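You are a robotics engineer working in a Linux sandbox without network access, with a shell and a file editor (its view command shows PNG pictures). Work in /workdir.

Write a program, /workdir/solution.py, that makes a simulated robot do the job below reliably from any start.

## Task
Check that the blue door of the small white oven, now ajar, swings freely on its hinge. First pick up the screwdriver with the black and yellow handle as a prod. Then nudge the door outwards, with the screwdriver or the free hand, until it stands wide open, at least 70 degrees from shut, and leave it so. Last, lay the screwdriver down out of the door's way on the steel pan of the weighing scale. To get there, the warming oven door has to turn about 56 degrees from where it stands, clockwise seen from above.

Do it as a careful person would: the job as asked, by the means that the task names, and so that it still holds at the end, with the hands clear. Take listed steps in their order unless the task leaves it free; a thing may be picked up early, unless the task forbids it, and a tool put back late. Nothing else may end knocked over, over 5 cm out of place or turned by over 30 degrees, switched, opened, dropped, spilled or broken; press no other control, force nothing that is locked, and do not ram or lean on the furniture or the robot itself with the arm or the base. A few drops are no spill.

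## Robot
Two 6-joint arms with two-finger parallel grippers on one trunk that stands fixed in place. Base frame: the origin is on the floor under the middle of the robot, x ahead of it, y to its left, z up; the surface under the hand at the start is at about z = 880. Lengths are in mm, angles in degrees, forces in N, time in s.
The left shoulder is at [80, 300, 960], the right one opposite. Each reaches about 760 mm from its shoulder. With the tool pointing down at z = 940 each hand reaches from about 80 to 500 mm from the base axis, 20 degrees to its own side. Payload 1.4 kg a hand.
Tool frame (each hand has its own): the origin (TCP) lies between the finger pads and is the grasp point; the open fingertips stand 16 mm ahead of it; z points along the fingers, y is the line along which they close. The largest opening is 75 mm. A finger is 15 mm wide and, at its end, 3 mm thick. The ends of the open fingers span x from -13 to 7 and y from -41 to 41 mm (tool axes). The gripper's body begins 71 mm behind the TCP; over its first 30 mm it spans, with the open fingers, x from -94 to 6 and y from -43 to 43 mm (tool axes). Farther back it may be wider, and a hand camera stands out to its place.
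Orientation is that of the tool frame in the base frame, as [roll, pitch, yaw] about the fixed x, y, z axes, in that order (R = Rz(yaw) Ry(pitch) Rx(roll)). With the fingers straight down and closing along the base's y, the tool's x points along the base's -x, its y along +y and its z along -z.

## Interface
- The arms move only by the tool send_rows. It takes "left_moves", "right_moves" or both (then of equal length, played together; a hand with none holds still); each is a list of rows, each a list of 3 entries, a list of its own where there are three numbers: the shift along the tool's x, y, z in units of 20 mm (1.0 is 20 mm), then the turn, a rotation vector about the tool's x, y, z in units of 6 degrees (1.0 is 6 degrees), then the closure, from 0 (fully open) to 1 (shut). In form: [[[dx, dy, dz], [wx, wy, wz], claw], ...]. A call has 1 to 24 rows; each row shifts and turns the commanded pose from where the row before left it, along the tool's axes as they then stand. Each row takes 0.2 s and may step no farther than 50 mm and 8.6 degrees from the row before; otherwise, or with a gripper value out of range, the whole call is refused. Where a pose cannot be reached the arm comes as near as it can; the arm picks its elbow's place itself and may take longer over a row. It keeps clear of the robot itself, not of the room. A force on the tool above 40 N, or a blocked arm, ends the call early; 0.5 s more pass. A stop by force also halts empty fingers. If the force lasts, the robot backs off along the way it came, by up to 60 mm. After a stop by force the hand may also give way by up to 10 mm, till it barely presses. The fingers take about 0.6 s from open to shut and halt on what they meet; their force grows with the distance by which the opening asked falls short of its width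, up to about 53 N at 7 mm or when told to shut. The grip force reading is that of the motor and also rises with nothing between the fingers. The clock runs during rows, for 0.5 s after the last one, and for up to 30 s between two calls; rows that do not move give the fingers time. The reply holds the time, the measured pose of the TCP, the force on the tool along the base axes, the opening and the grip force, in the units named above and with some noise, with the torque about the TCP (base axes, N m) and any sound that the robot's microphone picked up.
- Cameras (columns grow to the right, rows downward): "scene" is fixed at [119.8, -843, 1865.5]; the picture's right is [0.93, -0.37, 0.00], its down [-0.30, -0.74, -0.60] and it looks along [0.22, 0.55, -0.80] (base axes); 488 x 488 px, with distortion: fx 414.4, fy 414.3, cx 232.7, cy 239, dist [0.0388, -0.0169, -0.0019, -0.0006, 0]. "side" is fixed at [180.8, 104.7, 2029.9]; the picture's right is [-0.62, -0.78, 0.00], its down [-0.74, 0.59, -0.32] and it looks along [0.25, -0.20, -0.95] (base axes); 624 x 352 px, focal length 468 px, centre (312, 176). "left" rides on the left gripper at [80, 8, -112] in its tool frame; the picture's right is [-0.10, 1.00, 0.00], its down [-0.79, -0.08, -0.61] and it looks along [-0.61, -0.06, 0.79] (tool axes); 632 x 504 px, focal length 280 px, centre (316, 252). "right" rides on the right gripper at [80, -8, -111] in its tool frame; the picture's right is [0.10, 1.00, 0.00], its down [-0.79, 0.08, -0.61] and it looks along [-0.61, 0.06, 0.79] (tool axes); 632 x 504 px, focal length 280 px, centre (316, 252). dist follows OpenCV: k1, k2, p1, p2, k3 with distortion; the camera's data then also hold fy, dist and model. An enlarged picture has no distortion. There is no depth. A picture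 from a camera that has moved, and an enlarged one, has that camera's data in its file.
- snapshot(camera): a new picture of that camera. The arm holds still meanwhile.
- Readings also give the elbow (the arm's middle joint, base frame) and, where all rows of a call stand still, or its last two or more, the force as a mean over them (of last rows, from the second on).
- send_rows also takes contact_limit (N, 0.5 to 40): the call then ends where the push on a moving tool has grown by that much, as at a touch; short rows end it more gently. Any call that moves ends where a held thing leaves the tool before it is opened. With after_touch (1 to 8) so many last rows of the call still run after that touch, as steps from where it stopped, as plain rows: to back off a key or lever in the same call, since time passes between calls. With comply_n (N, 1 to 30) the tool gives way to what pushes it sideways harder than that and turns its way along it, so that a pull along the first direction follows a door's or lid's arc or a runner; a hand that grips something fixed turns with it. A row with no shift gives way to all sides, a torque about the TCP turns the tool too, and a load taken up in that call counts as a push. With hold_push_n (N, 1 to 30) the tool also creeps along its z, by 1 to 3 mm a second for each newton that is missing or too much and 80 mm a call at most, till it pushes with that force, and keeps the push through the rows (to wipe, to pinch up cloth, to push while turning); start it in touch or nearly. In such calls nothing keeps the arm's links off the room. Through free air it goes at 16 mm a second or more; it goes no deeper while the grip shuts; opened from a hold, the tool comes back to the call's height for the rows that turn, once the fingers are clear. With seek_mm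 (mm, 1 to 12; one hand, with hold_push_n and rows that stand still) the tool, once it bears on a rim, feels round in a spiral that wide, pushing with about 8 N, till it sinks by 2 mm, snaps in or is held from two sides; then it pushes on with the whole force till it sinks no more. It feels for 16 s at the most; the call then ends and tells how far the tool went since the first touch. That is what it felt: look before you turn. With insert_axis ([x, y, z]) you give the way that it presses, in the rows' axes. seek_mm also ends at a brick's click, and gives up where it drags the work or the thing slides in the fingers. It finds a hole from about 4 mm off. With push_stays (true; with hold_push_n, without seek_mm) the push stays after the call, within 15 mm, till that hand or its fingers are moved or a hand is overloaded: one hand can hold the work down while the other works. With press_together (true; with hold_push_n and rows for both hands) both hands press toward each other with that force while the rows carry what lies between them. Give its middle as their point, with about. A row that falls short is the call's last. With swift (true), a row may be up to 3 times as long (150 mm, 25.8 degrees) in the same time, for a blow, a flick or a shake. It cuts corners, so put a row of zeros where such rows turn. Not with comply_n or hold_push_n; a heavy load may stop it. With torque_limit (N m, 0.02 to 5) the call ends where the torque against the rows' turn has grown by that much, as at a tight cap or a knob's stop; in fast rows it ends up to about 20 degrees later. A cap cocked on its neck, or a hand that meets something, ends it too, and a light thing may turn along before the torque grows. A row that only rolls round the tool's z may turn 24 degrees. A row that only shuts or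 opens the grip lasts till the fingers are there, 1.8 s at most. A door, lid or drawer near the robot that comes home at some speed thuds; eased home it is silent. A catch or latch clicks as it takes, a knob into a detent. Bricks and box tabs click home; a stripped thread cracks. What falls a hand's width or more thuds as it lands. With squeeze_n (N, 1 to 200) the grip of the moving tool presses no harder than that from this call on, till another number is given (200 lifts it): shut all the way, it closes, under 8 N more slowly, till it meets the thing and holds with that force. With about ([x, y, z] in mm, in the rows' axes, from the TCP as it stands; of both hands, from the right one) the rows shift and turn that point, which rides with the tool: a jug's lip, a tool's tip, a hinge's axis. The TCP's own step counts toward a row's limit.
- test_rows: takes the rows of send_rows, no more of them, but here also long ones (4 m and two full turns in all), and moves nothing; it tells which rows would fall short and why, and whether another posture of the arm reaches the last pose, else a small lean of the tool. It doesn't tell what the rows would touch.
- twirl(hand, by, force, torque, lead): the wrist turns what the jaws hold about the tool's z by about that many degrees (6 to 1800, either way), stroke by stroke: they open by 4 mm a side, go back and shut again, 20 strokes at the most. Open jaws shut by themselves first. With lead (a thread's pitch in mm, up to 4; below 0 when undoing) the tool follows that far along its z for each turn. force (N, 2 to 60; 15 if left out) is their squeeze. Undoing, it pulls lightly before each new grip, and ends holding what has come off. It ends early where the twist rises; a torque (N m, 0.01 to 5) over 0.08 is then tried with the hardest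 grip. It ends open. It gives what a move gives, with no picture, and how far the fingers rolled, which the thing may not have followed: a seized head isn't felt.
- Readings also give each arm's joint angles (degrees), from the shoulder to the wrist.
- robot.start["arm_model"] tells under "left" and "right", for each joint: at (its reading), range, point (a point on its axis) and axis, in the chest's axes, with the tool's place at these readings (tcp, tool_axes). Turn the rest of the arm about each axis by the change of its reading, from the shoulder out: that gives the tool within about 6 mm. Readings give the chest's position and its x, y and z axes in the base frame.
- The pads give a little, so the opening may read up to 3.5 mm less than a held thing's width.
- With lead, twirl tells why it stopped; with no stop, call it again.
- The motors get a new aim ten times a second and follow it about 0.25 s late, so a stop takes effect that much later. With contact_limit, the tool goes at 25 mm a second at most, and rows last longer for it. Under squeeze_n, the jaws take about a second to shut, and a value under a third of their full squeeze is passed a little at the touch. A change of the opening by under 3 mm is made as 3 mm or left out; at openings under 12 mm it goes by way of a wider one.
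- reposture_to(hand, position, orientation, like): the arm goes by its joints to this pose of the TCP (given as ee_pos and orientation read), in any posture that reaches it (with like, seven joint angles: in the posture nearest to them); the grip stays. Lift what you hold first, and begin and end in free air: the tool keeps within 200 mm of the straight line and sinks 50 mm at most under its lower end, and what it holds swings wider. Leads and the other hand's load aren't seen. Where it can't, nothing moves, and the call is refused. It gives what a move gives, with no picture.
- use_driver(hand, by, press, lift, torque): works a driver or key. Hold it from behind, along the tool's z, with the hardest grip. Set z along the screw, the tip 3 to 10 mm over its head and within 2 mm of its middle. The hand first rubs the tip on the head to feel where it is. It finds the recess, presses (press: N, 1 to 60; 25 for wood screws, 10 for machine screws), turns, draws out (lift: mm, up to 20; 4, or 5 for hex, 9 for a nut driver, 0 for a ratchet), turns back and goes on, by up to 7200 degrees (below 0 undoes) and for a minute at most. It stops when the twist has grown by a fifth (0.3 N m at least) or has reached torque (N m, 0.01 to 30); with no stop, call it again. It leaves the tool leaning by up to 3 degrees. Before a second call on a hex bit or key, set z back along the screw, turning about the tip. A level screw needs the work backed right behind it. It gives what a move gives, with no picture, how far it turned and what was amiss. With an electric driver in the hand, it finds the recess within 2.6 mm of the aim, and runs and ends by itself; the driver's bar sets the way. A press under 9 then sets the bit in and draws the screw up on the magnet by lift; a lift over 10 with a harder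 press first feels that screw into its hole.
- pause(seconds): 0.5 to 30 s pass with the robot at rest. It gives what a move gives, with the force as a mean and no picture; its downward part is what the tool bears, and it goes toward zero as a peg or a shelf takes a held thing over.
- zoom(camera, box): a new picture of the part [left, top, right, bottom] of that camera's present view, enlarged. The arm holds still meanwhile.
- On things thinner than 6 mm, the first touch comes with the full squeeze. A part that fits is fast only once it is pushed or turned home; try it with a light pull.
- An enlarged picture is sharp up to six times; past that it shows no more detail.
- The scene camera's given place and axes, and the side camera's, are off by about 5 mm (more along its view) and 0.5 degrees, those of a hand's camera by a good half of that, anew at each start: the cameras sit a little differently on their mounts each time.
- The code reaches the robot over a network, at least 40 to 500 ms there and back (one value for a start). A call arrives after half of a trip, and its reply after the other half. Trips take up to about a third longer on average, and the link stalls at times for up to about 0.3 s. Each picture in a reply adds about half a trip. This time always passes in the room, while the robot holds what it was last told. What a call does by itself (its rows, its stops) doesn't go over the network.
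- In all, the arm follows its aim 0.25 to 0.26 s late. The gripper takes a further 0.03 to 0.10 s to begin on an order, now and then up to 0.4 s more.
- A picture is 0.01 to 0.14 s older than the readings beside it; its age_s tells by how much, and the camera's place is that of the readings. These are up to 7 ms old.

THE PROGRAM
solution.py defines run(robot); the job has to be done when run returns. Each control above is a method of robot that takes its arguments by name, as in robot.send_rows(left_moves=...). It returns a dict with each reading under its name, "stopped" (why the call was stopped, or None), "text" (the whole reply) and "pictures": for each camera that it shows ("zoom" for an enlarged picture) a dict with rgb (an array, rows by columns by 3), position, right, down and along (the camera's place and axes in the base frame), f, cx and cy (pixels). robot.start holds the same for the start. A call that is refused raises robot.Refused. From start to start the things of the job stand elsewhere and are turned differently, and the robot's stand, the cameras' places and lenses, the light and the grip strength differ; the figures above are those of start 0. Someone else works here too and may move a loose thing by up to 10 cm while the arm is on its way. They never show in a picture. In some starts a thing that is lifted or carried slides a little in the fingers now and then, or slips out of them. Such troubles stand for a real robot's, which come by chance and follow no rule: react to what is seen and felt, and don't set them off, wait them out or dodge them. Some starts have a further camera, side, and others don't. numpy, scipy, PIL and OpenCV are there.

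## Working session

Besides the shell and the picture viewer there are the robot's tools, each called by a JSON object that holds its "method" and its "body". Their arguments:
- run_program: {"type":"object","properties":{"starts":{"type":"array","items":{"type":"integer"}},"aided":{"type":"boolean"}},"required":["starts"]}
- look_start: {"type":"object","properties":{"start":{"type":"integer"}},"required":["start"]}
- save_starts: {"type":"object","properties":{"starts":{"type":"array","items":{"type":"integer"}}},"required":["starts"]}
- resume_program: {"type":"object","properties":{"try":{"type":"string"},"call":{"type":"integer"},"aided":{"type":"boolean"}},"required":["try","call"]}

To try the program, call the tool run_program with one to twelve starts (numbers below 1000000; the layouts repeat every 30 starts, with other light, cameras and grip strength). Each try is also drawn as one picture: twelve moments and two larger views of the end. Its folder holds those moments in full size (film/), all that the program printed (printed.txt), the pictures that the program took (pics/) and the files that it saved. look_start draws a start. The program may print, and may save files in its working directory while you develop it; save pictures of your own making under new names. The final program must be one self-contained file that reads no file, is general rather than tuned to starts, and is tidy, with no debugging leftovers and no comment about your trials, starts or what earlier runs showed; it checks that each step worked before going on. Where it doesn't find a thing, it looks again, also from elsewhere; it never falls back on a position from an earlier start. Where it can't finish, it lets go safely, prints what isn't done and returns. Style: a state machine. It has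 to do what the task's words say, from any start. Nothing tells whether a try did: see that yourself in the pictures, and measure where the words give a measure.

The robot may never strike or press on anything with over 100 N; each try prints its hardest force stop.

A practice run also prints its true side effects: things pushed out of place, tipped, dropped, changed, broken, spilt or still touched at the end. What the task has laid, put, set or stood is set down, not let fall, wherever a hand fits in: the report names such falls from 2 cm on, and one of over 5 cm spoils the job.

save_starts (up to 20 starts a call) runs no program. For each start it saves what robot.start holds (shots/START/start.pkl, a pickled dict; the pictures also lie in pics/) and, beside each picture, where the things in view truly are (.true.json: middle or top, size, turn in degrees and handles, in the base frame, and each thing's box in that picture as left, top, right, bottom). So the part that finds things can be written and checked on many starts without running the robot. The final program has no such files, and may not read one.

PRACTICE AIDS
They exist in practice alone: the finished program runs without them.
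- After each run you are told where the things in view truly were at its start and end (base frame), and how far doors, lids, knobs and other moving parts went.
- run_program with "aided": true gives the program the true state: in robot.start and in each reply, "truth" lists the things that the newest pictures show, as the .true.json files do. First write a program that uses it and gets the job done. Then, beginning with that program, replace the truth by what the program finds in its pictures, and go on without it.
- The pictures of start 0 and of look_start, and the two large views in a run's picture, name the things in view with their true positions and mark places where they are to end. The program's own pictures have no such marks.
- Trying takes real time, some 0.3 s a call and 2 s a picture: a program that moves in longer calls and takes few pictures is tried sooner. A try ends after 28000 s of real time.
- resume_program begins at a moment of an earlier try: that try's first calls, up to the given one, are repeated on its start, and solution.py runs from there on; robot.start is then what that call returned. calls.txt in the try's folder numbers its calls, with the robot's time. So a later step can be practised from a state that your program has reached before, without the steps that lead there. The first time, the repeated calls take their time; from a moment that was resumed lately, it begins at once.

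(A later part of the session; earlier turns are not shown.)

{"method": "run_program", "body": {"starts": [122,123,126,129,131,133,138,143]}}

```text
start 122: the program crashed; ended at 54 s after 24 calls; force stops 0; side effects: flat screwdriver is still touched; picture: runs/020_start122/film.png
truly, at the start (base frame, mm): flat screwdriver middle [541.0, -312.0, 895.0], turned -27.0 degrees; warming oven door middle [753.0, -141.0, 1037.0], turned to 30.0 degrees (shut 0.0, open 100.0); parts scale pan top [325.0, -608.0, 930.0], turned 135.0 degrees; scale power key middle [156.0, -523.0, 914.0], slid to -0.0 (shut 0.0, open 2.0); scale tare key middle [120.0, -559.0, 914.0], slid to -0.0 (shut 0.0, open 2.0); parts scale middle [301.0, -583.0, 905.0], turned 135.0 degrees; skirted relay middle [71.0, -679.0, 903.0], turned 135.0 degrees; skirted relay middle [21.0, -728.0, 903.0], turned 135.0 degrees; relay tester middle [131.0, -838.0, 911.0], turned 135.0 degrees; middle checking bench drawer middle [119.0, -826.0, 757.0], slid to 0.0 (shut 0.0, open 465.0); red reject bin middle [506.0, -817.0, 942.0], turned 135.0 degrees; warming oven dial middle [622.0, -361.0, 985.0], turned to 0.0 degrees (shut 0.0, open 135.0)
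truly, at the end (base frame, mm): flat screwdriver middle [614.0, -73.0, 949.0], turned 66.0 degrees; warming oven door middle [789.0, 14.0, 1037.0], turned to 85.8 degrees (shut 0.0, open 100.0); parts scale pan top [325.0, -608.0, 930.0], turned 135.0 degrees; warming oven dial middle [622.0, -361.0, 985.0], turned to 0.0 degrees (shut 0.0, open 135.0); left checking bench drawer middle [594.0, -351.0, 757.0], slid to 0.0 (shut 0.0, open 465.0)
truly, parts that move: warming oven door turns from 0 (shut) to 100 (open) degrees: 30 at the start, 30 to 85.8 on the way, 85.8 at the end; scale power key slides from 0 (shut) to 2 (open) mm: -0 at the start, -0 to -0 on the way, -0 at the end; scale tare key slides from 0 (shut) to 2 (open) mm: -0 at the start, -0 to -0 on the way, -0 at the end; middle checking bench drawer slides from 0 (shut) to 465 (open) mm: 0 at the start, 0 to 0 on the way, 0 at the end; warming oven dial turns from 0 (shut) to 135 (open) degrees: 0 at the start, 0 to 0 on the way, 0 at the end; left checking bench drawer slides from 0 (shut) to 465 (open) mm: 0 at the start, 0 to 0 on the way, 0 at the end
survey assess choose reach aim grasp check_grip line_up push check_door check_grip lay

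Traceback (most recent call last):
  File "solution.py", line 1694, in run
    p.job = Job(p); p.job.run()
                    ~~~~~~~~~^^
  File "solution.py", line 1313, in run
    state = state()
  File "solution.py", line 1601, in lay
    lying = self.carry_over(on_pan(scale))
  File "solution.py", line 1438, in carry_over
    self.travel(self.arm, self.arm.solve(tool.moved(LIFT * UP)))
    ~~~~~~~~~~~^^^^^^^^^^^^^^^^^^^^^^^^^^^^^^^^^^^^^^^^^^^^^^^^^
  File "solution.py", line 1424, in travel
    return check(self.rig.follow(arm, path[1:], STEADY if grip.load else BRISK))
                 ~~~~~~~~~~~~~~~^^^^^^^^^^^^^^^^^^^^^^^^^^^^^^^^^^^^^^^^^^^^^^^
  File "solution.py", line 1247, in follow
    stopped = self.send(arm, self.rows(arm, tools), **options)
  File "solution.py", line 1225, in send
    self.reading = self.robot.send_rows(**{arm.name + "_moves": rows}, **options)
                   ~~~~~~~~~~~~~~~~~~~~^^^^^^^^^^^^^^^^^^^^^^^^^^^^^^^^^^^^^^^^^^
  File "solution.py", line 1680, in call
    r = (name == 'send_rows' and s.drop and s.dropping(kw)) or f(**kw)
                                            ~~~~~~~~~~^^^^
  File "solution.py", line 1667, in dropping
    if min(far) > s.far: return None
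       ^^^^^^^^^^^^^^^^
TypeError: '>' not supported between instances of 'float' and 'function'

start 123: the program crashed; ended at 66 s after 31 calls; force stops 0; side effects: flat screwdriver is still touched; picture: runs/020_start123/film.png
truly, at the start (base frame, mm): flat screwdriver middle [473.0, -320.0, 895.0], turned -59.0 degrees; warming oven door middle [753.0, -141.0, 1037.0], turned to 30.0 degrees (shut 0.0, open 100.0); parts scale pan top [400.0, -682.0, 930.0], turned 135.0 degrees; scale power key middle [230.0, -598.0, 914.0], slid to -0.0 (shut 0.0, open 2.0); scale tare key middle [194.0, -633.0, 914.0], slid to -0.0 (shut 0.0, open 2.0); skirted relay middle [71.0, -679.0, 903.0], turned 135.0 degrees; parts scale middle [375.0, -658.0, 905.0], turned 135.0 degrees; skirted relay middle [21.0, -728.0, 903.0], turned 135.0 degrees; relay test key middle [88.0, -795.0, 930.0], slid to -0.0 (shut 0.0, open 2.0); relay tester middle [131.0, -838.0, 911.0], turned 135.0 degrees; middle checking bench drawer middle [119.0, -826.0, 757.0], slid to 0.0 (shut 0.0, open 465.0); warming oven dial middle [622.0, -361.0, 985.0], turned to 0.0 degrees (shut 0.0, open 135.0)
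truly, at the end (base frame, mm): flat screwdriver middle [628.0, -78.0, 956.0], turned 68.0 degrees; warming oven door middle [790.0, 14.0, 1037.0], turned to 85.9 degrees (shut 0.0, open 100.0); parts scale pan top [400.0, -682.0, 930.0], turned 135.0 degrees; warming oven dial middle [622.0, -361.0, 985.0], turned to 0.0 degrees (shut 0.0, open 135.0); left checking bench drawer middle [594.0, -351.0, 757.0], slid to 0.0 (shut 0.0, open 465.0)
truly, parts that move: warming oven door turns from 0 (shut) to 100 (open) degrees: 30 at the start, 30 to 85.9 on the way, 85.9 at the end; scale power key slides from 0 (shut) to 2 (open) mm: -0 at the start, -0 to -0 on the way, -0 at the end; scale tare key slides from 0 (shut) to 2 (open) mm: -0 at the start, -0 to -0 on the way, -0 at the end; relay test key slides from 0 (shut) to 2 (open) mm: -0 at the start, -0 to -0 on the way, -0 at the end; middle checking bench drawer slides from 0 (shut) to 465 (open) mm: 0 at the start, 0 to 0 on the way, 0 at the end; warming oven dial turns from 0 (shut) to 135 (open) degrees: 0 at the start, 0 to 0 on the way, 0 at the end; left checking bench drawer slides from 0 (shut) to 465 (open) mm: 0 at the start, 0 to 0 on the way, 0 at the end
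survey assess choose reach aim choose reach aim grasp check_grip line_up push check_door check_grip lay

Traceback (most recent call last):
  File "solution.py", line 1694, in run
    p.job = Job(p); p.job.run()
                    ~~~~~~~~~^^
  File "solution.py", line 1313, in run
    state = state()
  File "solution.py", line 1601, in lay
    lying = self.carry_over(on_pan(scale))
  File "solution.py", line 1438, in carry_over
    self.travel(self.arm, self.arm.solve(tool.moved(LIFT * UP)))
    ~~~~~~~~~~~^^^^^^^^^^^^^^^^^^^^^^^^^^^^^^^^^^^^^^^^^^^^^^^^^
  File "solution.py", line 1424, in travel
    return check(self.rig.follow(arm, path[1:], STEADY if grip.load else BRISK))
                 ~~~~~~~~~~~~~~~^^^^^^^^^^^^^^^^^^^^^^^^^^^^^^^^^^^^^^^^^^^^^^^
  File "solution.py", line 1247, in follow
    stopped = self.send(arm, self.rows(arm, tools), **options)
  File "solution.py", line 1225, in send
    self.reading = self.robot.send_rows(**{arm.name + "_moves": rows}, **options)
                   ~~~~~~~~~~~~~~~~~~~~^^^^^^^^^^^^^^^^^^^^^^^^^^^^^^^^^^^^^^^^^^
  File "solution.py", line 1680, in call
    r = (name == 'send_rows' and s.drop and s.dropping(kw)) or f(**kw)
                                            ~~~~~~~~~~^^^^
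  File "solution.py", line 1667, in dropping
    if min(far) > s.far: return None
       ^^^^^^^^^^^^^^^^
TypeError: '>' not supported between instances of 'float' and 'function'

start 126: the program crashed; ended at 51 s after 25 calls; force stops 0; side effects: flat screwdriver is still touched; picture: runs/020_start126/film.png
truly, at the start (base frame, mm): flat screwdriver middle [436.0, -413.0, 895.0], turned -167.0 degrees; warming oven door middle [753.0, -212.0, 1037.0], turned to 30.0 degrees (shut 0.0, open 100.0); parts scale pan top [308.0, -661.0, 930.0], turned 135.0 degrees; scale power key middle [138.0, -576.0, 914.0], slid to -0.0 (shut 0.0, open 2.0); scale tare key middle [103.0, -612.0, 914.0], slid to -0.0 (shut 0.0, open 2.0); parts scale middle [283.0, -636.0, 905.0], turned 135.0 degrees; skirted relay middle [71.0, -750.0, 903.0], turned 135.0 degrees; skirted relay middle [21.0, -799.0, 903.0], turned 135.0 degrees; relay test key middle [88.0, -866.0, 930.0], slid to -0.0 (shut 0.0, open 2.0); skirted relay middle [-28.0, -849.0, 903.0], turned 135.0 degrees; relay tester middle [131.0, -909.0, 911.0], turned 135.0 degrees
truly, at the end (base frame, mm): flat screwdriver middle [611.0, -136.0, 989.0], turned 66.0 degrees; warming oven door middle [789.0, -57.0, 1037.0], turned to 85.5 degrees (shut 0.0, open 100.0); parts scale pan top [308.0, -661.0, 930.0], turned 135.0 degrees; warming oven dial middle [622.0, -432.0, 985.0], turned to 0.0 degrees (shut 0.0, open 135.0); left checking bench drawer middle [594.0, -421.0, 757.0], slid to 0.0 (shut 0.0, open 465.0)
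truly, parts that move: warming oven door turns from 0 (shut) to 100 (open) degrees: 30 at the start, 30 to 85.5 on the way, 85.5 at the end; scale power key slides from 0 (shut) to 2 (open) mm: -0 at the start, -0 to -0 on the way, -0 at the end; scale tare key slides from 0 (shut) to 2 (open) mm: -0 at the start, -0 to -0 on the way, -0 at the end; relay test key slides from 0 (shut) to 2 (open) mm: -0 at the start, -0 to -0 on the way, -0 at the end; warming oven dial turns from 0 (shut) to 135 (open) degrees: 0 at the start, 0 to 0 on the way, 0 at the end; left checking bench drawer slides from 0 (shut) to 465 (open) mm: 0 at the start, 0 to 0 on the way, 0 at the end
survey assess choose reach aim grasp check_grip line_up push check_door check_grip lay

Traceback (most recent call last):
  File "solution.py", line 1694, in run
    p.job = Job(p); p.job.run()
                    ~~~~~~~~~^^
  File "solution.py", line 1313, in run
    state = state()
  File "solution.py", line 1601, in lay
    lying = self.carry_over(on_pan(scale))
  File "solution.py", line 1438, in carry_over
    self.travel(self.arm, self.arm.solve(tool.moved(LIFT * UP)))
    ~~~~~~~~~~~^^^^^^^^^^^^^^^^^^^^^^^^^^^^^^^^^^^^^^^^^^^^^^^^^
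  File "solution.py", line 1424, in travel
    return check(self.rig.follow(arm, path[1:], STEADY if grip.load else BRISK))
                 ~~~~~~~~~~~~~~~^^^^^^^^^^^^^^^^^^^^^^^^^^^^^^^^^^^^^^^^^^^^^^^
  File "solution.py", line 1247, in follow
    stopped = self.send(arm, self.rows(arm, tools), **options)
  File "solution.py", line 1225, in send
    self.reading = self.robot.send_rows(**{arm.name + "_moves": rows}, **options)
                   ~~~~~~~~~~~~~~~~~~~~^^^^^^^^^^^^^^^^^^^^^^^^^^^^^^^^^^^^^^^^^^
  File "solution.py", line 1680, in call
    r = (name == 'send_rows' and s.drop and s.dropping(kw)) or f(**kw)
                                            ~~~~~~~~~~^^^^
  File "solution.py", line 1667, in dropping
    if min(far) > s.far: return None
       ^^^^^^^^^^^^^^^^
TypeError: '>' not supported between instances of 'float' and 'function'

start 129: the program crashed; ended at 48 s after 24 calls; force stops 0; side effects: flat screwdriver is still touched; picture: runs/020_start129/film.png
truly, at the start (base frame, mm): flat screwdriver middle [578.0, -363.0, 895.0], turned 24.0 degrees; warming oven door middle [753.0, -141.0, 1037.0], turned to 30.0 degrees (shut 0.0, open 100.0); parts scale pan top [405.0, -634.0, 930.0], turned 135.0 degrees; scale power key middle [235.0, -549.0, 914.0], slid to -0.0 (shut 0.0, open 2.0); scale tare key middle [200.0, -585.0, 914.0], slid to -0.0 (shut 0.0, open 2.0); skirted relay middle [71.0, -679.0, 903.0], turned 135.0 degrees; parts scale middle [380.0, -610.0, 905.0], turned 135.0 degrees; skirted relay middle [21.0, -728.0, 903.0], turned 135.0 degrees; relay tester middle [131.0, -838.0, 911.0], turned 135.0 degrees; skirted relay middle [-28.0, -778.0, 903.0], turned 135.0 degrees
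truly, at the end (base frame, mm): flat screwdriver middle [614.0, -61.0, 993.0], turned 63.0 degrees; warming oven door middle [792.0, 17.0, 1037.0], turned to 87.1 degrees (shut 0.0, open 100.0); parts scale pan top [405.0, -634.0, 930.0], turned 135.0 degrees; warming oven dial middle [622.0, -361.0, 985.0], turned to 0.0 degrees (shut 0.0, open 135.0); left checking bench drawer middle [594.0, -351.0, 757.0], slid to 0.0 (shut 0.0, open 465.0)
truly, parts that move: warming oven door turns from 0 (shut) to 100 (open) degrees: 30 at the start, 30 to 87.1 on the way, 87.1 at the end; scale power key slides from 0 (shut) to 2 (open) mm: -0 at the start, -0 to -0 on the way, -0 at the end; scale tare key slides from 0 (shut) to 2 (open) mm: -0 at the start, -0 to -0 on the way, -0 at the end; warming oven dial turns from 0 (shut) to 135 (open) degrees: 0 at the start, 0 to 0 on the way, 0 at the end; left checking bench drawer slides from 0 (shut) to 465 (open) mm: 0 at the start, 0 to 0 on the way, 0 at the end
survey assess choose reach aim grasp check_grip line_up push check_door check_grip lay

Traceback (most recent call last):
  File "solution.py", line 1694, in run
    p.job = Job(p); p.job.run()
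                    ~~~~~~~~~^^
  File "solution.py", line 1313, in run
    state = state()
  File "solution.py", line 1601, in lay
    lying = self.carry_over(on_pan(scale))
  File "solution.py", line 1438, in carry_over
    self.travel(self.arm, self.arm.solve(tool.moved(LIFT * UP)))
    ~~~~~~~~~~~^^^^^^^^^^^^^^^^^^^^^^^^^^^^^^^^^^^^^^^^^^^^^^^^^
  File "solution.py", line 1424, in travel
    return check(self.rig.follow(arm, path[1:], STEADY if grip.load else BRISK))
                 ~~~~~~~~~~~~~~~^^^^^^^^^^^^^^^^^^^^^^^^^^^^^^^^^^^^^^^^^^^^^^^
  File "solution.py", line 1247, in follow
    stopped = self.send(arm, self.rows(arm, tools), **options)
  File "solution.py", line 1225, in send
    self.reading = self.robot.send_rows(**{arm.name + "_moves": rows}, **options)
                   ~~~~~~~~~~~~~~~~~~~~^^^^^^^^^^^^^^^^^^^^^^^^^^^^^^^^^^^^^^^^^^
  File "solution.py", line 1680, in call
    r = (name == 'send_rows' and s.drop and s.dropping(kw)) or f(**kw)
                                            ~~~~~~~~~~^^^^
  File "solution.py", line 1667, in dropping
    if min(far) > s.far: return None
       ^^^^^^^^^^^^^^^^
TypeError: '>' not supported between instances of 'float' and 'function'

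start 131: the program crashed; ended at 91 s after 44 calls; force stops 0; side effects: flat screwdriver is still touched; picture: runs/020_start131/film.png
truly, at the start (base frame, mm): flat screwdriver middle [513.0, -324.0, 895.0], turned -111.0 degrees; warming oven door middle [753.0, -141.0, 1037.0], turned to 30.0 degrees (shut 0.0, open 100.0); parts scale pan top [360.0, -643.0, 930.0], turned 135.0 degrees; scale power key middle [190.0, -558.0, 914.0], slid to -0.0 (shut 0.0, open 2.0); scale tare key middle [155.0, -593.0, 914.0], slid to -0.0 (shut 0.0, open 2.0); parts scale middle [335.0, -618.0, 905.0], turned 135.0 degrees; skirted relay middle [71.0, -679.0, 903.0], turned 135.0 degrees; skirted relay middle [21.0, -728.0, 903.0], turned 135.0 degrees; relay tester middle [131.0, -838.0, 911.0], turned 135.0 degrees; skirted relay middle [-28.0, -778.0, 903.0], turned 135.0 degrees; warming oven dial middle [622.0, -361.0, 985.0], turned to 0.0 degrees (shut 0.0, open 135.0)
truly, at the end (base frame, mm): flat screwdriver middle [640.0, -83.0, 919.0], turned 67.0 degrees; warming oven door middle [795.0, 20.0, 1037.0], turned to 88.6 degrees (shut 0.0, open 100.0); parts scale pan top [360.0, -643.0, 930.0], turned 135.0 degrees; warming oven dial middle [622.0, -361.0, 985.0], turned to 0.0 degrees (shut 0.0, open 135.0); left checking bench drawer middle [594.0, -351.0, 757.0], slid to 0.0 (shut 0.0, open 465.0)
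truly, parts that move: warming oven door turns from 0 (shut) to 100 (open) degrees: 30 at the start, 30 to 88.6 on the way, 88.6 at the end; scale power key slides from 0 (shut) to 2 (open) mm: -0 at the start, -0 to -0 on the way, -0 at the end; scale tare key slides from 0 (shut) to 2 (open) mm: -0 at the start, -0 to -0 on the way, -0 at the end; warming oven dial turns from 0 (shut) to 135 (open) degrees: 0 at the start, 0 to 0 on the way, 0 at the end; left checking bench drawer slides from 0 (shut) to 465 (open) mm: 0 at the start, 0 to 0 on the way, 0 at the end
survey assess choose reach aim choose reach aim grasp recover withdraw survey assess choose reach aim grasp check_grip line_up push check_door check_grip lay
Setback: stopped in row 2 (right hand): the held thing left the tool; the commanded pose is now the 
Traceback (most recent call last):
  File "solution.py", line 1694, in run
    p.job = Job(p); p.job.run()
                    ~~~~~~~~~^^
  File "solution.py", line 1313, in run
    state = state()
  File "solution.py", line 1601, in lay
    lying = self.carry_over(on_pan(scale))
  File "solution.py", line 1438, in carry_over
    self.travel(self.arm, self.arm.solve(tool.moved(LIFT * UP)))
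    ~~~~~~~~~~~^^^^^^^^^^^^^^^^^^^^^^^^^^^^^^^^^^^^^^^^^^^^^^^^^
  File "solution.py", line 1424, in travel
    return check(self.rig.follow(arm, path[1:], STEADY if grip.load else BRISK))
                 ~~~~~~~~~~~~~~~^^^^^^^^^^^^^^^^^^^^^^^^^^^^^^^^^^^^^^^^^^^^^^^
  File "solution.py", line 1247, in follow
    stopped = self.send(arm, self.rows(arm, tools), **options)
  File "solution.py", line 1225, in send
    self.reading = self.robot.send_rows(**{arm.name + "_moves": rows}, **options)
                   ~~~~~~~~~~~~~~~~~~~~^^^^^^^^^^^^^^^^^^^^^^^^^^^^^^^^^^^^^^^^^^
  File "solution.py", line 1680, in call
    r = (name == 'send_rows' and s.drop and s.dropping(kw)) or f(**kw)
                                            ~~~~~~~~~~^^^^
  File "solution.py", line 1667, in dropping
    if min(far) > s.far: return None
       ^^^^^^^^^^^^^^^^
TypeError: '>' not supported between instances of 'float' and 'function'

start 133: the program crashed; ended at 118 s after 72 calls; force stops 0; side effects: flat screwdriver is still touched; picture: runs/020_start133/film.png
truly, at the start (base frame, mm): flat screwdriver middle [520.0, -420.0, 895.0], turned -139.0 degrees; warming oven door middle [789.0, -176.0, 1037.0], turned to 30.0 degrees (shut 0.0, open 100.0); parts scale pan top [328.0, -611.0, 930.0], turned 135.0 degrees; scale power key middle [158.0, -526.0, 914.0], slid to -0.0 (shut 0.0, open 2.0); scale tare key middle [123.0, -561.0, 914.0], slid to -0.0 (shut 0.0, open 2.0); parts scale middle [303.0, -586.0, 905.0], turned 135.0 degrees; skirted relay middle [106.0, -714.0, 903.0], turned 135.0 degrees; skirted relay middle [57.0, -764.0, 903.0], turned 135.0 degrees; relay tester middle [166.0, -873.0, 911.0], turned 135.0 degrees; red reject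 bin middle [508.0, -820.0, 942.0], turned 135.0 degrees
truly, at the end (base frame, mm): flat screwdriver middle [663.0, -114.0, 951.0], turned 62.0 degrees; warming oven door middle [825.0, -21.0, 1037.0], turned to 86.1 degrees (shut 0.0, open 100.0); parts scale pan top [328.0, -611.0, 930.0], turned 135.0 degrees; warming oven dial middle [658.0, -396.0, 985.0], turned to 0.0 degrees (shut 0.0, open 135.0); left checking bench drawer middle [629.0, -386.0, 757.0], slid to 0.0 (shut 0.0, open 465.0)
truly, parts that move: warming oven door turns from 0 (shut) to 100 (open) degrees: 30 at the start, 30 to 86.1 on the way, 86.1 at the end; scale power key slides from 0 (shut) to 2 (open) mm: -0 at the start, -0 to -0 on the way, -0 at the end; scale tare key slides from 0 (shut) to 2 (open) mm: -0 at the start, -0 to -0 on the way, -0 at the end; warming oven dial turns from 0 (shut) to 135 (open) degrees: 0 at the start, 0 to 0 on the way, 0 at the end; left checking bench drawer slides from 0 (shut) to 465 (open) mm: 0 at the start, 0 to 0 on the way, 0 at the end
survey assess choose reach aim choose reach aim grasp check_grip relay withdraw survey assess choose reach aim grasp recover withdraw survey assess choose reach aim grasp check_grip line_up push check_door check_grip lay
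Setback: stopped in row 6 (right hand): the held thing left the tool; the commanded pose is now the 
Traceback (most recent call last):
  File "solution.py", line 1694, in run
    p.job = Job(p); p.job.run()
                    ~~~~~~~~~^^
  File "solution.py", line 1313, in run
    state = state()
  File "solution.py", line 1601, in lay
    lying = self.carry_over(on_pan(scale))
  File "solution.py", line 1438, in carry_over
    self.travel(self.arm, self.arm.solve(tool.moved(LIFT * UP)))
    ~~~~~~~~~~~^^^^^^^^^^^^^^^^^^^^^^^^^^^^^^^^^^^^^^^^^^^^^^^^^
  File "solution.py", line 1424, in travel
    return check(self.rig.follow(arm, path[1:], STEADY if grip.load else BRISK))
                 ~~~~~~~~~~~~~~~^^^^^^^^^^^^^^^^^^^^^^^^^^^^^^^^^^^^^^^^^^^^^^^
  File "solution.py", line 1247, in follow
    stopped = self.send(arm, self.rows(arm, tools), **options)
  File "solution.py", line 1225, in send
    self.reading = self.robot.send_rows(**{arm.name + "_moves": rows}, **options)
                   ~~~~~~~~~~~~~~~~~~~~^^^^^^^^^^^^^^^^^^^^^^^^^^^^^^^^^^^^^^^^^^
  File "solution.py", line 1680, in call
    r = (name == 'send_rows' and s.drop and s.dropping(kw)) or f(**kw)
                                            ~~~~~~~~~~^^^^
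  File "solution.py", line 1667, in dropping
    if min(far) > s.far: return None
       ^^^^^^^^^^^^^^^^
TypeError: '>' not supported between instances of 'float' and 'function'

start 138: the program crashed; ended at 114 s after 52 calls; force stops 0; side effects: flat screwdriver is still touched; picture: runs/020_start138/film.png
truly, at the start (base frame, mm): flat screwdriver middle [486.0, -378.0, 895.0], turned 60.0 degrees; warming oven door middle [789.0, -176.0, 1037.0], turned to 30.0 degrees (shut 0.0, open 100.0); parts scale pan top [328.0, -611.0, 930.0], turned 135.0 degrees; scale power key middle [158.0, -526.0, 914.0], slid to -0.0 (shut 0.0, open 2.0); scale tare key middle [123.0, -561.0, 914.0], slid to -0.0 (shut 0.0, open 2.0); parts scale middle [303.0, -586.0, 905.0], turned 135.0 degrees; skirted relay middle [106.0, -714.0, 903.0], turned 135.0 degrees; skirted relay middle [57.0, -764.0, 903.0], turned 135.0 degrees; relay test key middle [124.0, -831.0, 930.0], slid to -0.0 (shut 0.0, open 2.0); skirted relay middle [7.0, -813.0, 903.0], turned 135.0 degrees; relay tester middle [166.0, -873.0, 911.0], turned 135.0 degrees; middle checking bench drawer middle [154.0, -861.0, 757.0], slid to 0.0 (shut 0.0, open 465.0); red reject bin middle [508.0, -820.0, 942.0], turned 135.0 degrees
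truly, at the end (base frame, mm): flat screwdriver middle [645.0, -113.0, 971.0], turned 65.0 degrees; warming oven door middle [821.0, -25.0, 1037.0], turned to 84.1 degrees (shut 0.0, open 100.0); parts scale pan top [328.0, -611.0, 930.0], turned 135.0 degrees; warming oven dial middle [658.0, -396.0, 985.0], turned to 0.0 degrees (shut 0.0, open 135.0); left checking bench drawer middle [629.0, -386.0, 757.0], slid to 0.0 (shut 0.0, open 465.0)
truly, parts that move: warming oven door turns from 0 (shut) to 100 (open) degrees: 30 at the start, 30 to 84.1 on the way, 84.1 at the end; scale power key slides from 0 (shut) to 2 (open) mm: -0 at the start, -0 to -0 on the way, -0 at the end; scale tare key slides from 0 (shut) to 2 (open) mm: -0 at the start, -0 to -0 on the way, -0 at the end; relay test key slides from 0 (shut) to 2 (open) mm: -0 at the start, -0 to -0 on the way, -0 at the end; middle checking bench drawer slides from 0 (shut) to 465 (open) mm: 0 at the start, 0 to 0 on the way, 0 at the end; warming oven dial turns from 0 (shut) to 135 (open) degrees: 0 at the start, 0 to 0 on the way, 0 at the end; left checking bench drawer slides from 0 (shut) to 465 (open) mm: 0 at the start, 0 to 0 on the way, 0 at the end
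survey assess choose reach aim grasp recover withdraw survey assess choose reach aim grasp recover withdraw survey assess choose reach aim grasp check_grip line_up push check_door check_grip lay
Setback: stopped in row 6 (right hand): the held thing left the tool; the commanded pose is now the 
Setback: stopped in row 6 (right hand): the held thing left the tool; the commanded pose is now the 
Traceback (most recent call last):
  File "solution.py", line 1694, in run
    p.job = Job(p); p.job.run()
                    ~~~~~~~~~^^
  File "solution.py", line 1313, in run
    state = state()
  File "solution.py", line 1601, in lay
    lying = self.carry_over(on_pan(scale))
  File "solution.py", line 1438, in carry_over
    self.travel(self.arm, self.arm.solve(tool.moved(LIFT * UP)))
    ~~~~~~~~~~~^^^^^^^^^^^^^^^^^^^^^^^^^^^^^^^^^^^^^^^^^^^^^^^^^
  File "solution.py", line 1424, in travel
    return check(self.rig.follow(arm, path[1:], STEADY if grip.load else BRISK))
                 ~~~~~~~~~~~~~~~^^^^^^^^^^^^^^^^^^^^^^^^^^^^^^^^^^^^^^^^^^^^^^^
  File "solution.py", line 1247, in follow
    stopped = self.send(arm, self.rows(arm, tools), **options)
  File "solution.py", line 1225, in send
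    self.reading = self.robot.send_rows(**{arm.name + "_moves": rows}, **options)
                   ~~~~~~~~~~~~~~~~~~~~^^^^^^^^^^^^^^^^^^^^^^^^^^^^^^^^^^^^^^^^^^
  File "solution.py", line 1680, in call
    r = (name == 'send_rows' and s.drop and s.dropping(kw)) or f(**kw)
                                            ~~~~~~~~~~^^^^
  File "solution.py", line 1667, in dropping
    if min(far) > s.far: return None
       ^^^^^^^^^^^^^^^^
TypeError: '>' not supported between instances of 'float' and 'function'

start 143: the program crashed; ended at 50 s after 24 calls; force stops 0; side effects: flat screwdriver is still touched; picture: runs/020_start143/film.png
truly, at the start (base frame, mm): flat screwdriver middle [480.0, -306.0, 895.0], turned -35.0 degrees; warming oven door middle [718.0, -176.0, 1037.0], turned to 30.0 degrees (shut 0.0, open 100.0); parts scale pan top [362.0, -677.0, 930.0], turned 135.0 degrees; scale power key middle [192.0, -593.0, 914.0], slid to -0.0 (shut 0.0, open 2.0); scale tare key middle [157.0, -628.0, 914.0], slid to -0.0 (shut 0.0, open 2.0); parts scale middle [337.0, -653.0, 905.0], turned 135.0 degrees; skirted relay middle [35.0, -714.0, 903.0], turned 135.0 degrees; skirted relay middle [-14.0, -764.0, 903.0], turned 135.0 degrees; relay tester middle [95.0, -873.0, 911.0], turned 135.0 degrees; middle checking bench drawer middle [83.0, -861.0, 757.0], slid to 0.0 (shut 0.0, open 465.0); warming oven dial middle [587.0, -396.0, 985.0], turned to 0.0 degrees (shut 0.0, open 135.0)
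truly, at the end (base frame, mm): flat screwdriver middle [576.0, -110.0, 960.0], turned 64.0 degrees; warming oven door middle [752.0, -23.0, 1037.0], turned to 85.0 degrees (shut 0.0, open 100.0); parts scale pan top [362.0, -677.0, 930.0], turned 135.0 degrees; warming oven dial middle [587.0, -396.0, 985.0], turned to 0.0 degrees (shut 0.0, open 135.0); left checking bench drawer middle [558.0, -386.0, 757.0], slid to 0.0 (shut 0.0, open 465.0)
truly, parts that move: warming oven door turns from 0 (shut) to 100 (open) degrees: 30 at the start, 30 to 85 on the way, 85 at the end; scale power key slides from 0 (shut) to 2 (open) mm: -0 at the start, -0 to -0 on the way, -0 at the end; scale tare key slides from 0 (shut) to 2 (open) mm: -0 at the start, -0 to -0 on the way, -0 at the end; middle checking bench drawer slides from 0 (shut) to 465 (open) mm: 0 at the start, 0 to 0 on the way, 0 at the end; warming oven dial turns from 0 (shut) to 135 (open) degrees: 0 at the start, 0 to 0 on the way, 0 at the end; left checking bench drawer slides from 0 (shut) to 465 (open) mm: 0 at the start, 0 to 0 on the way, 0 at the end
survey assess choose reach aim grasp check_grip line_up push check_door check_grip lay

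Traceback (most recent call last):
  File "solution.py", line 1694, in run
    p.job = Job(p); p.job.run()
                    ~~~~~~~~~^^
  File "solution.py", line 1313, in run
    state = state()
  File "solution.py", line 1601, in lay
    lying = self.carry_over(on_pan(scale))
  File "solution.py", line 1438, in carry_over
    self.travel(self.arm, self.arm.solve(tool.moved(LIFT * UP)))
    ~~~~~~~~~~~^^^^^^^^^^^^^^^^^^^^^^^^^^^^^^^^^^^^^^^^^^^^^^^^^
  File "solution.py", line 1424, in travel
    return check(self.rig.follow(arm, path[1:], STEADY if grip.load else BRISK))
                 ~~~~~~~~~~~~~~~^^^^^^^^^^^^^^^^^^^^^^^^^^^^^^^^^^^^^^^^^^^^^^^
  File "solution.py", line 1247, in follow
    stopped = self.send(arm, self.rows(arm, tools), **options)
  File "solution.py", line 1225, in send
    self.reading = self.robot.send_rows(**{arm.name + "_moves": rows}, **options)
                   ~~~~~~~~~~~~~~~~~~~~^^^^^^^^^^^^^^^^^^^^^^^^^^^^^^^^^^^^^^^^^^
  File "solution.py", line 1680, in call
    r = (name == 'send_rows' and s.drop and s.dropping(kw)) or f(**kw)
                                            ~~~~~~~~~~^^^^
  File "solution.py", line 1667, in dropping
    if min(far) > s.far: return None
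       ^^^^^^^^^^^^^^^^
TypeError: '>' not supported between instances of 'float' and 'function'
```

```bash
cd /workdir; cat dev/build.py; cat dev/debug_tail.py; wc -l dev/src/*.py
```

```text
import sys,glob,re
src=''.join(open(f).read() for f in sorted(glob.glob('/workdir/dev/src/*.py')))
if len(sys.argv)>1 and sys.argv[1]=='final':
    src=''.join(l for l in src.splitlines(True) if not l.rstrip().endswith('# DEBUG'))
else:
    src+='\nFLAGS = %r\n'%(sys.argv[1:],)+open('/workdir/dev/debug_tail.py').read()
open('/workdir/solution.py','w').write(src);compile(src,'s','exec');print(len(src.splitlines()),'lines')


import pickle as _pk
np.set_printoptions(precision=1, suppress=True, linewidth=200)
class _Proxy:
    def __init__(s, robot, out):
        s._r = robot; s.start = robot.start; s.Refused = robot.Refused; s.log = []; s.last = {k: v for k, v in robot.start.items() if k != 'pictures'}; s.n = 0; s.out = out
        if 'noside' in FLAGS: s.start = {**robot.start, 'pictures': {k: v for k, v in robot.start['pictures'].items() if k != 'side'}}
        s.rng = np.random.default_rng(int(abs(robot.start['pictures']['scene']['position'][0]) * 1000))
        drops = [f[5:] for f in FLAGS if f.startswith('drop:')]
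        s.drop = drops[s.rng.integers(len(drops))] if drops else None
    def state(s):
        return [l[7:] for l in s.out.getvalue().splitlines() if l.startswith('State')][-1]
    def dropping(s, kw):
        key = [k for k in kw if k.endswith('_moves')][0]; rows = kw[key]
        name, lo, hi = s.drop.split(':')
        if s.state() != name or len(rows) < 5 or rows[0][2] < 0.99: return None
        j = max(1, int(len(rows) * s.rng.uniform(float(lo), float(hi)))); z = [0., 0., 0.]
        if float(lo) > 2:
            t = s.job.rig.tool(s.job.arm); far = []
            for row in rows:
                t = t @ Frame(np.array(row[0]) * 20, spin(np.array(row[1]) * 6)); far.append(norm((t.origin - s.job.scale.origin)[:2]))
            if not hasattr(s, 'far'): s.far = s.rng.uniform(float(lo), float(hi))
            if min(far) > s.far: return None
            j = int(np.argmax(np.array(far) < s.far)) + 1
        s.drop = None
        s._r.send_rows(**{key: rows[:j]})
        r = s._r.send_rows(**{key: [[z, z, 0.3]] * 3})
        print('Setback: TEST DROP in', name, j, len(rows), r[key[:-6] + '_ee_pos'])
        s._r.pause(seconds=1.0)
        r = s._r.send_rows(**{key: [[z, z, 1.0]] * 3})
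        return {**r, 'stopped': 'test drop'}
    def __getattr__(s, name):
        f = getattr(s._r, name)
        def call(**kw):
            s.n += 1
            r = (name == 'send_rows' and s.drop and s.dropping(kw)) or f(**kw)
            if name in ('snapshot', 'zoom'): s.log.append((s.n, name, kw, s.last, r))
            elif name == 'test_rows':
                if 'fall short' in r['text']: print('  test', r['text'][:300])
            else:
                s.last = r
                if r['stopped'] or 'reach' in r['text'] or 'sound' in r['text'] or 'heard' in r['text']: print('  call', s.n, 'stopped', r['stopped'], '|', [l for l in r['text'].split('\n') if not l.startswith(('left_', 'right_', 'chest', 't:'))])
            return r
        return call
def run(robot):
    import contextlib, io
    out = io.StringIO(); p = _Proxy(robot, out)
    try:
        with contextlib.redirect_stdout(out):
            p.job = Job(p); p.job.run()
    finally:
        _pk.dump((robot.start, p.log), open('log.pkl', 'wb'))
        open('debug.txt', 'w').write(out.getvalue())
        L = out.getvalue().splitlines()
        print(' '.join(l[7:] for l in L if l.startswith('State'))[:600])
        print('\n'.join(l[:100] for l in L if l.startswith(('Setback', 'Not done')))[:700])
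  158 dev/src/a_geometry.py
  113 dev/src/b_arm.py
   76 dev/src/c_things.py
  146 dev/src/d_views.py
  310 dev/src/e_finders.py
  363 dev/src/f_planning.py
  115 dev/src/g_rig.py
  360 dev/src/h_job.py
 1641 total
```

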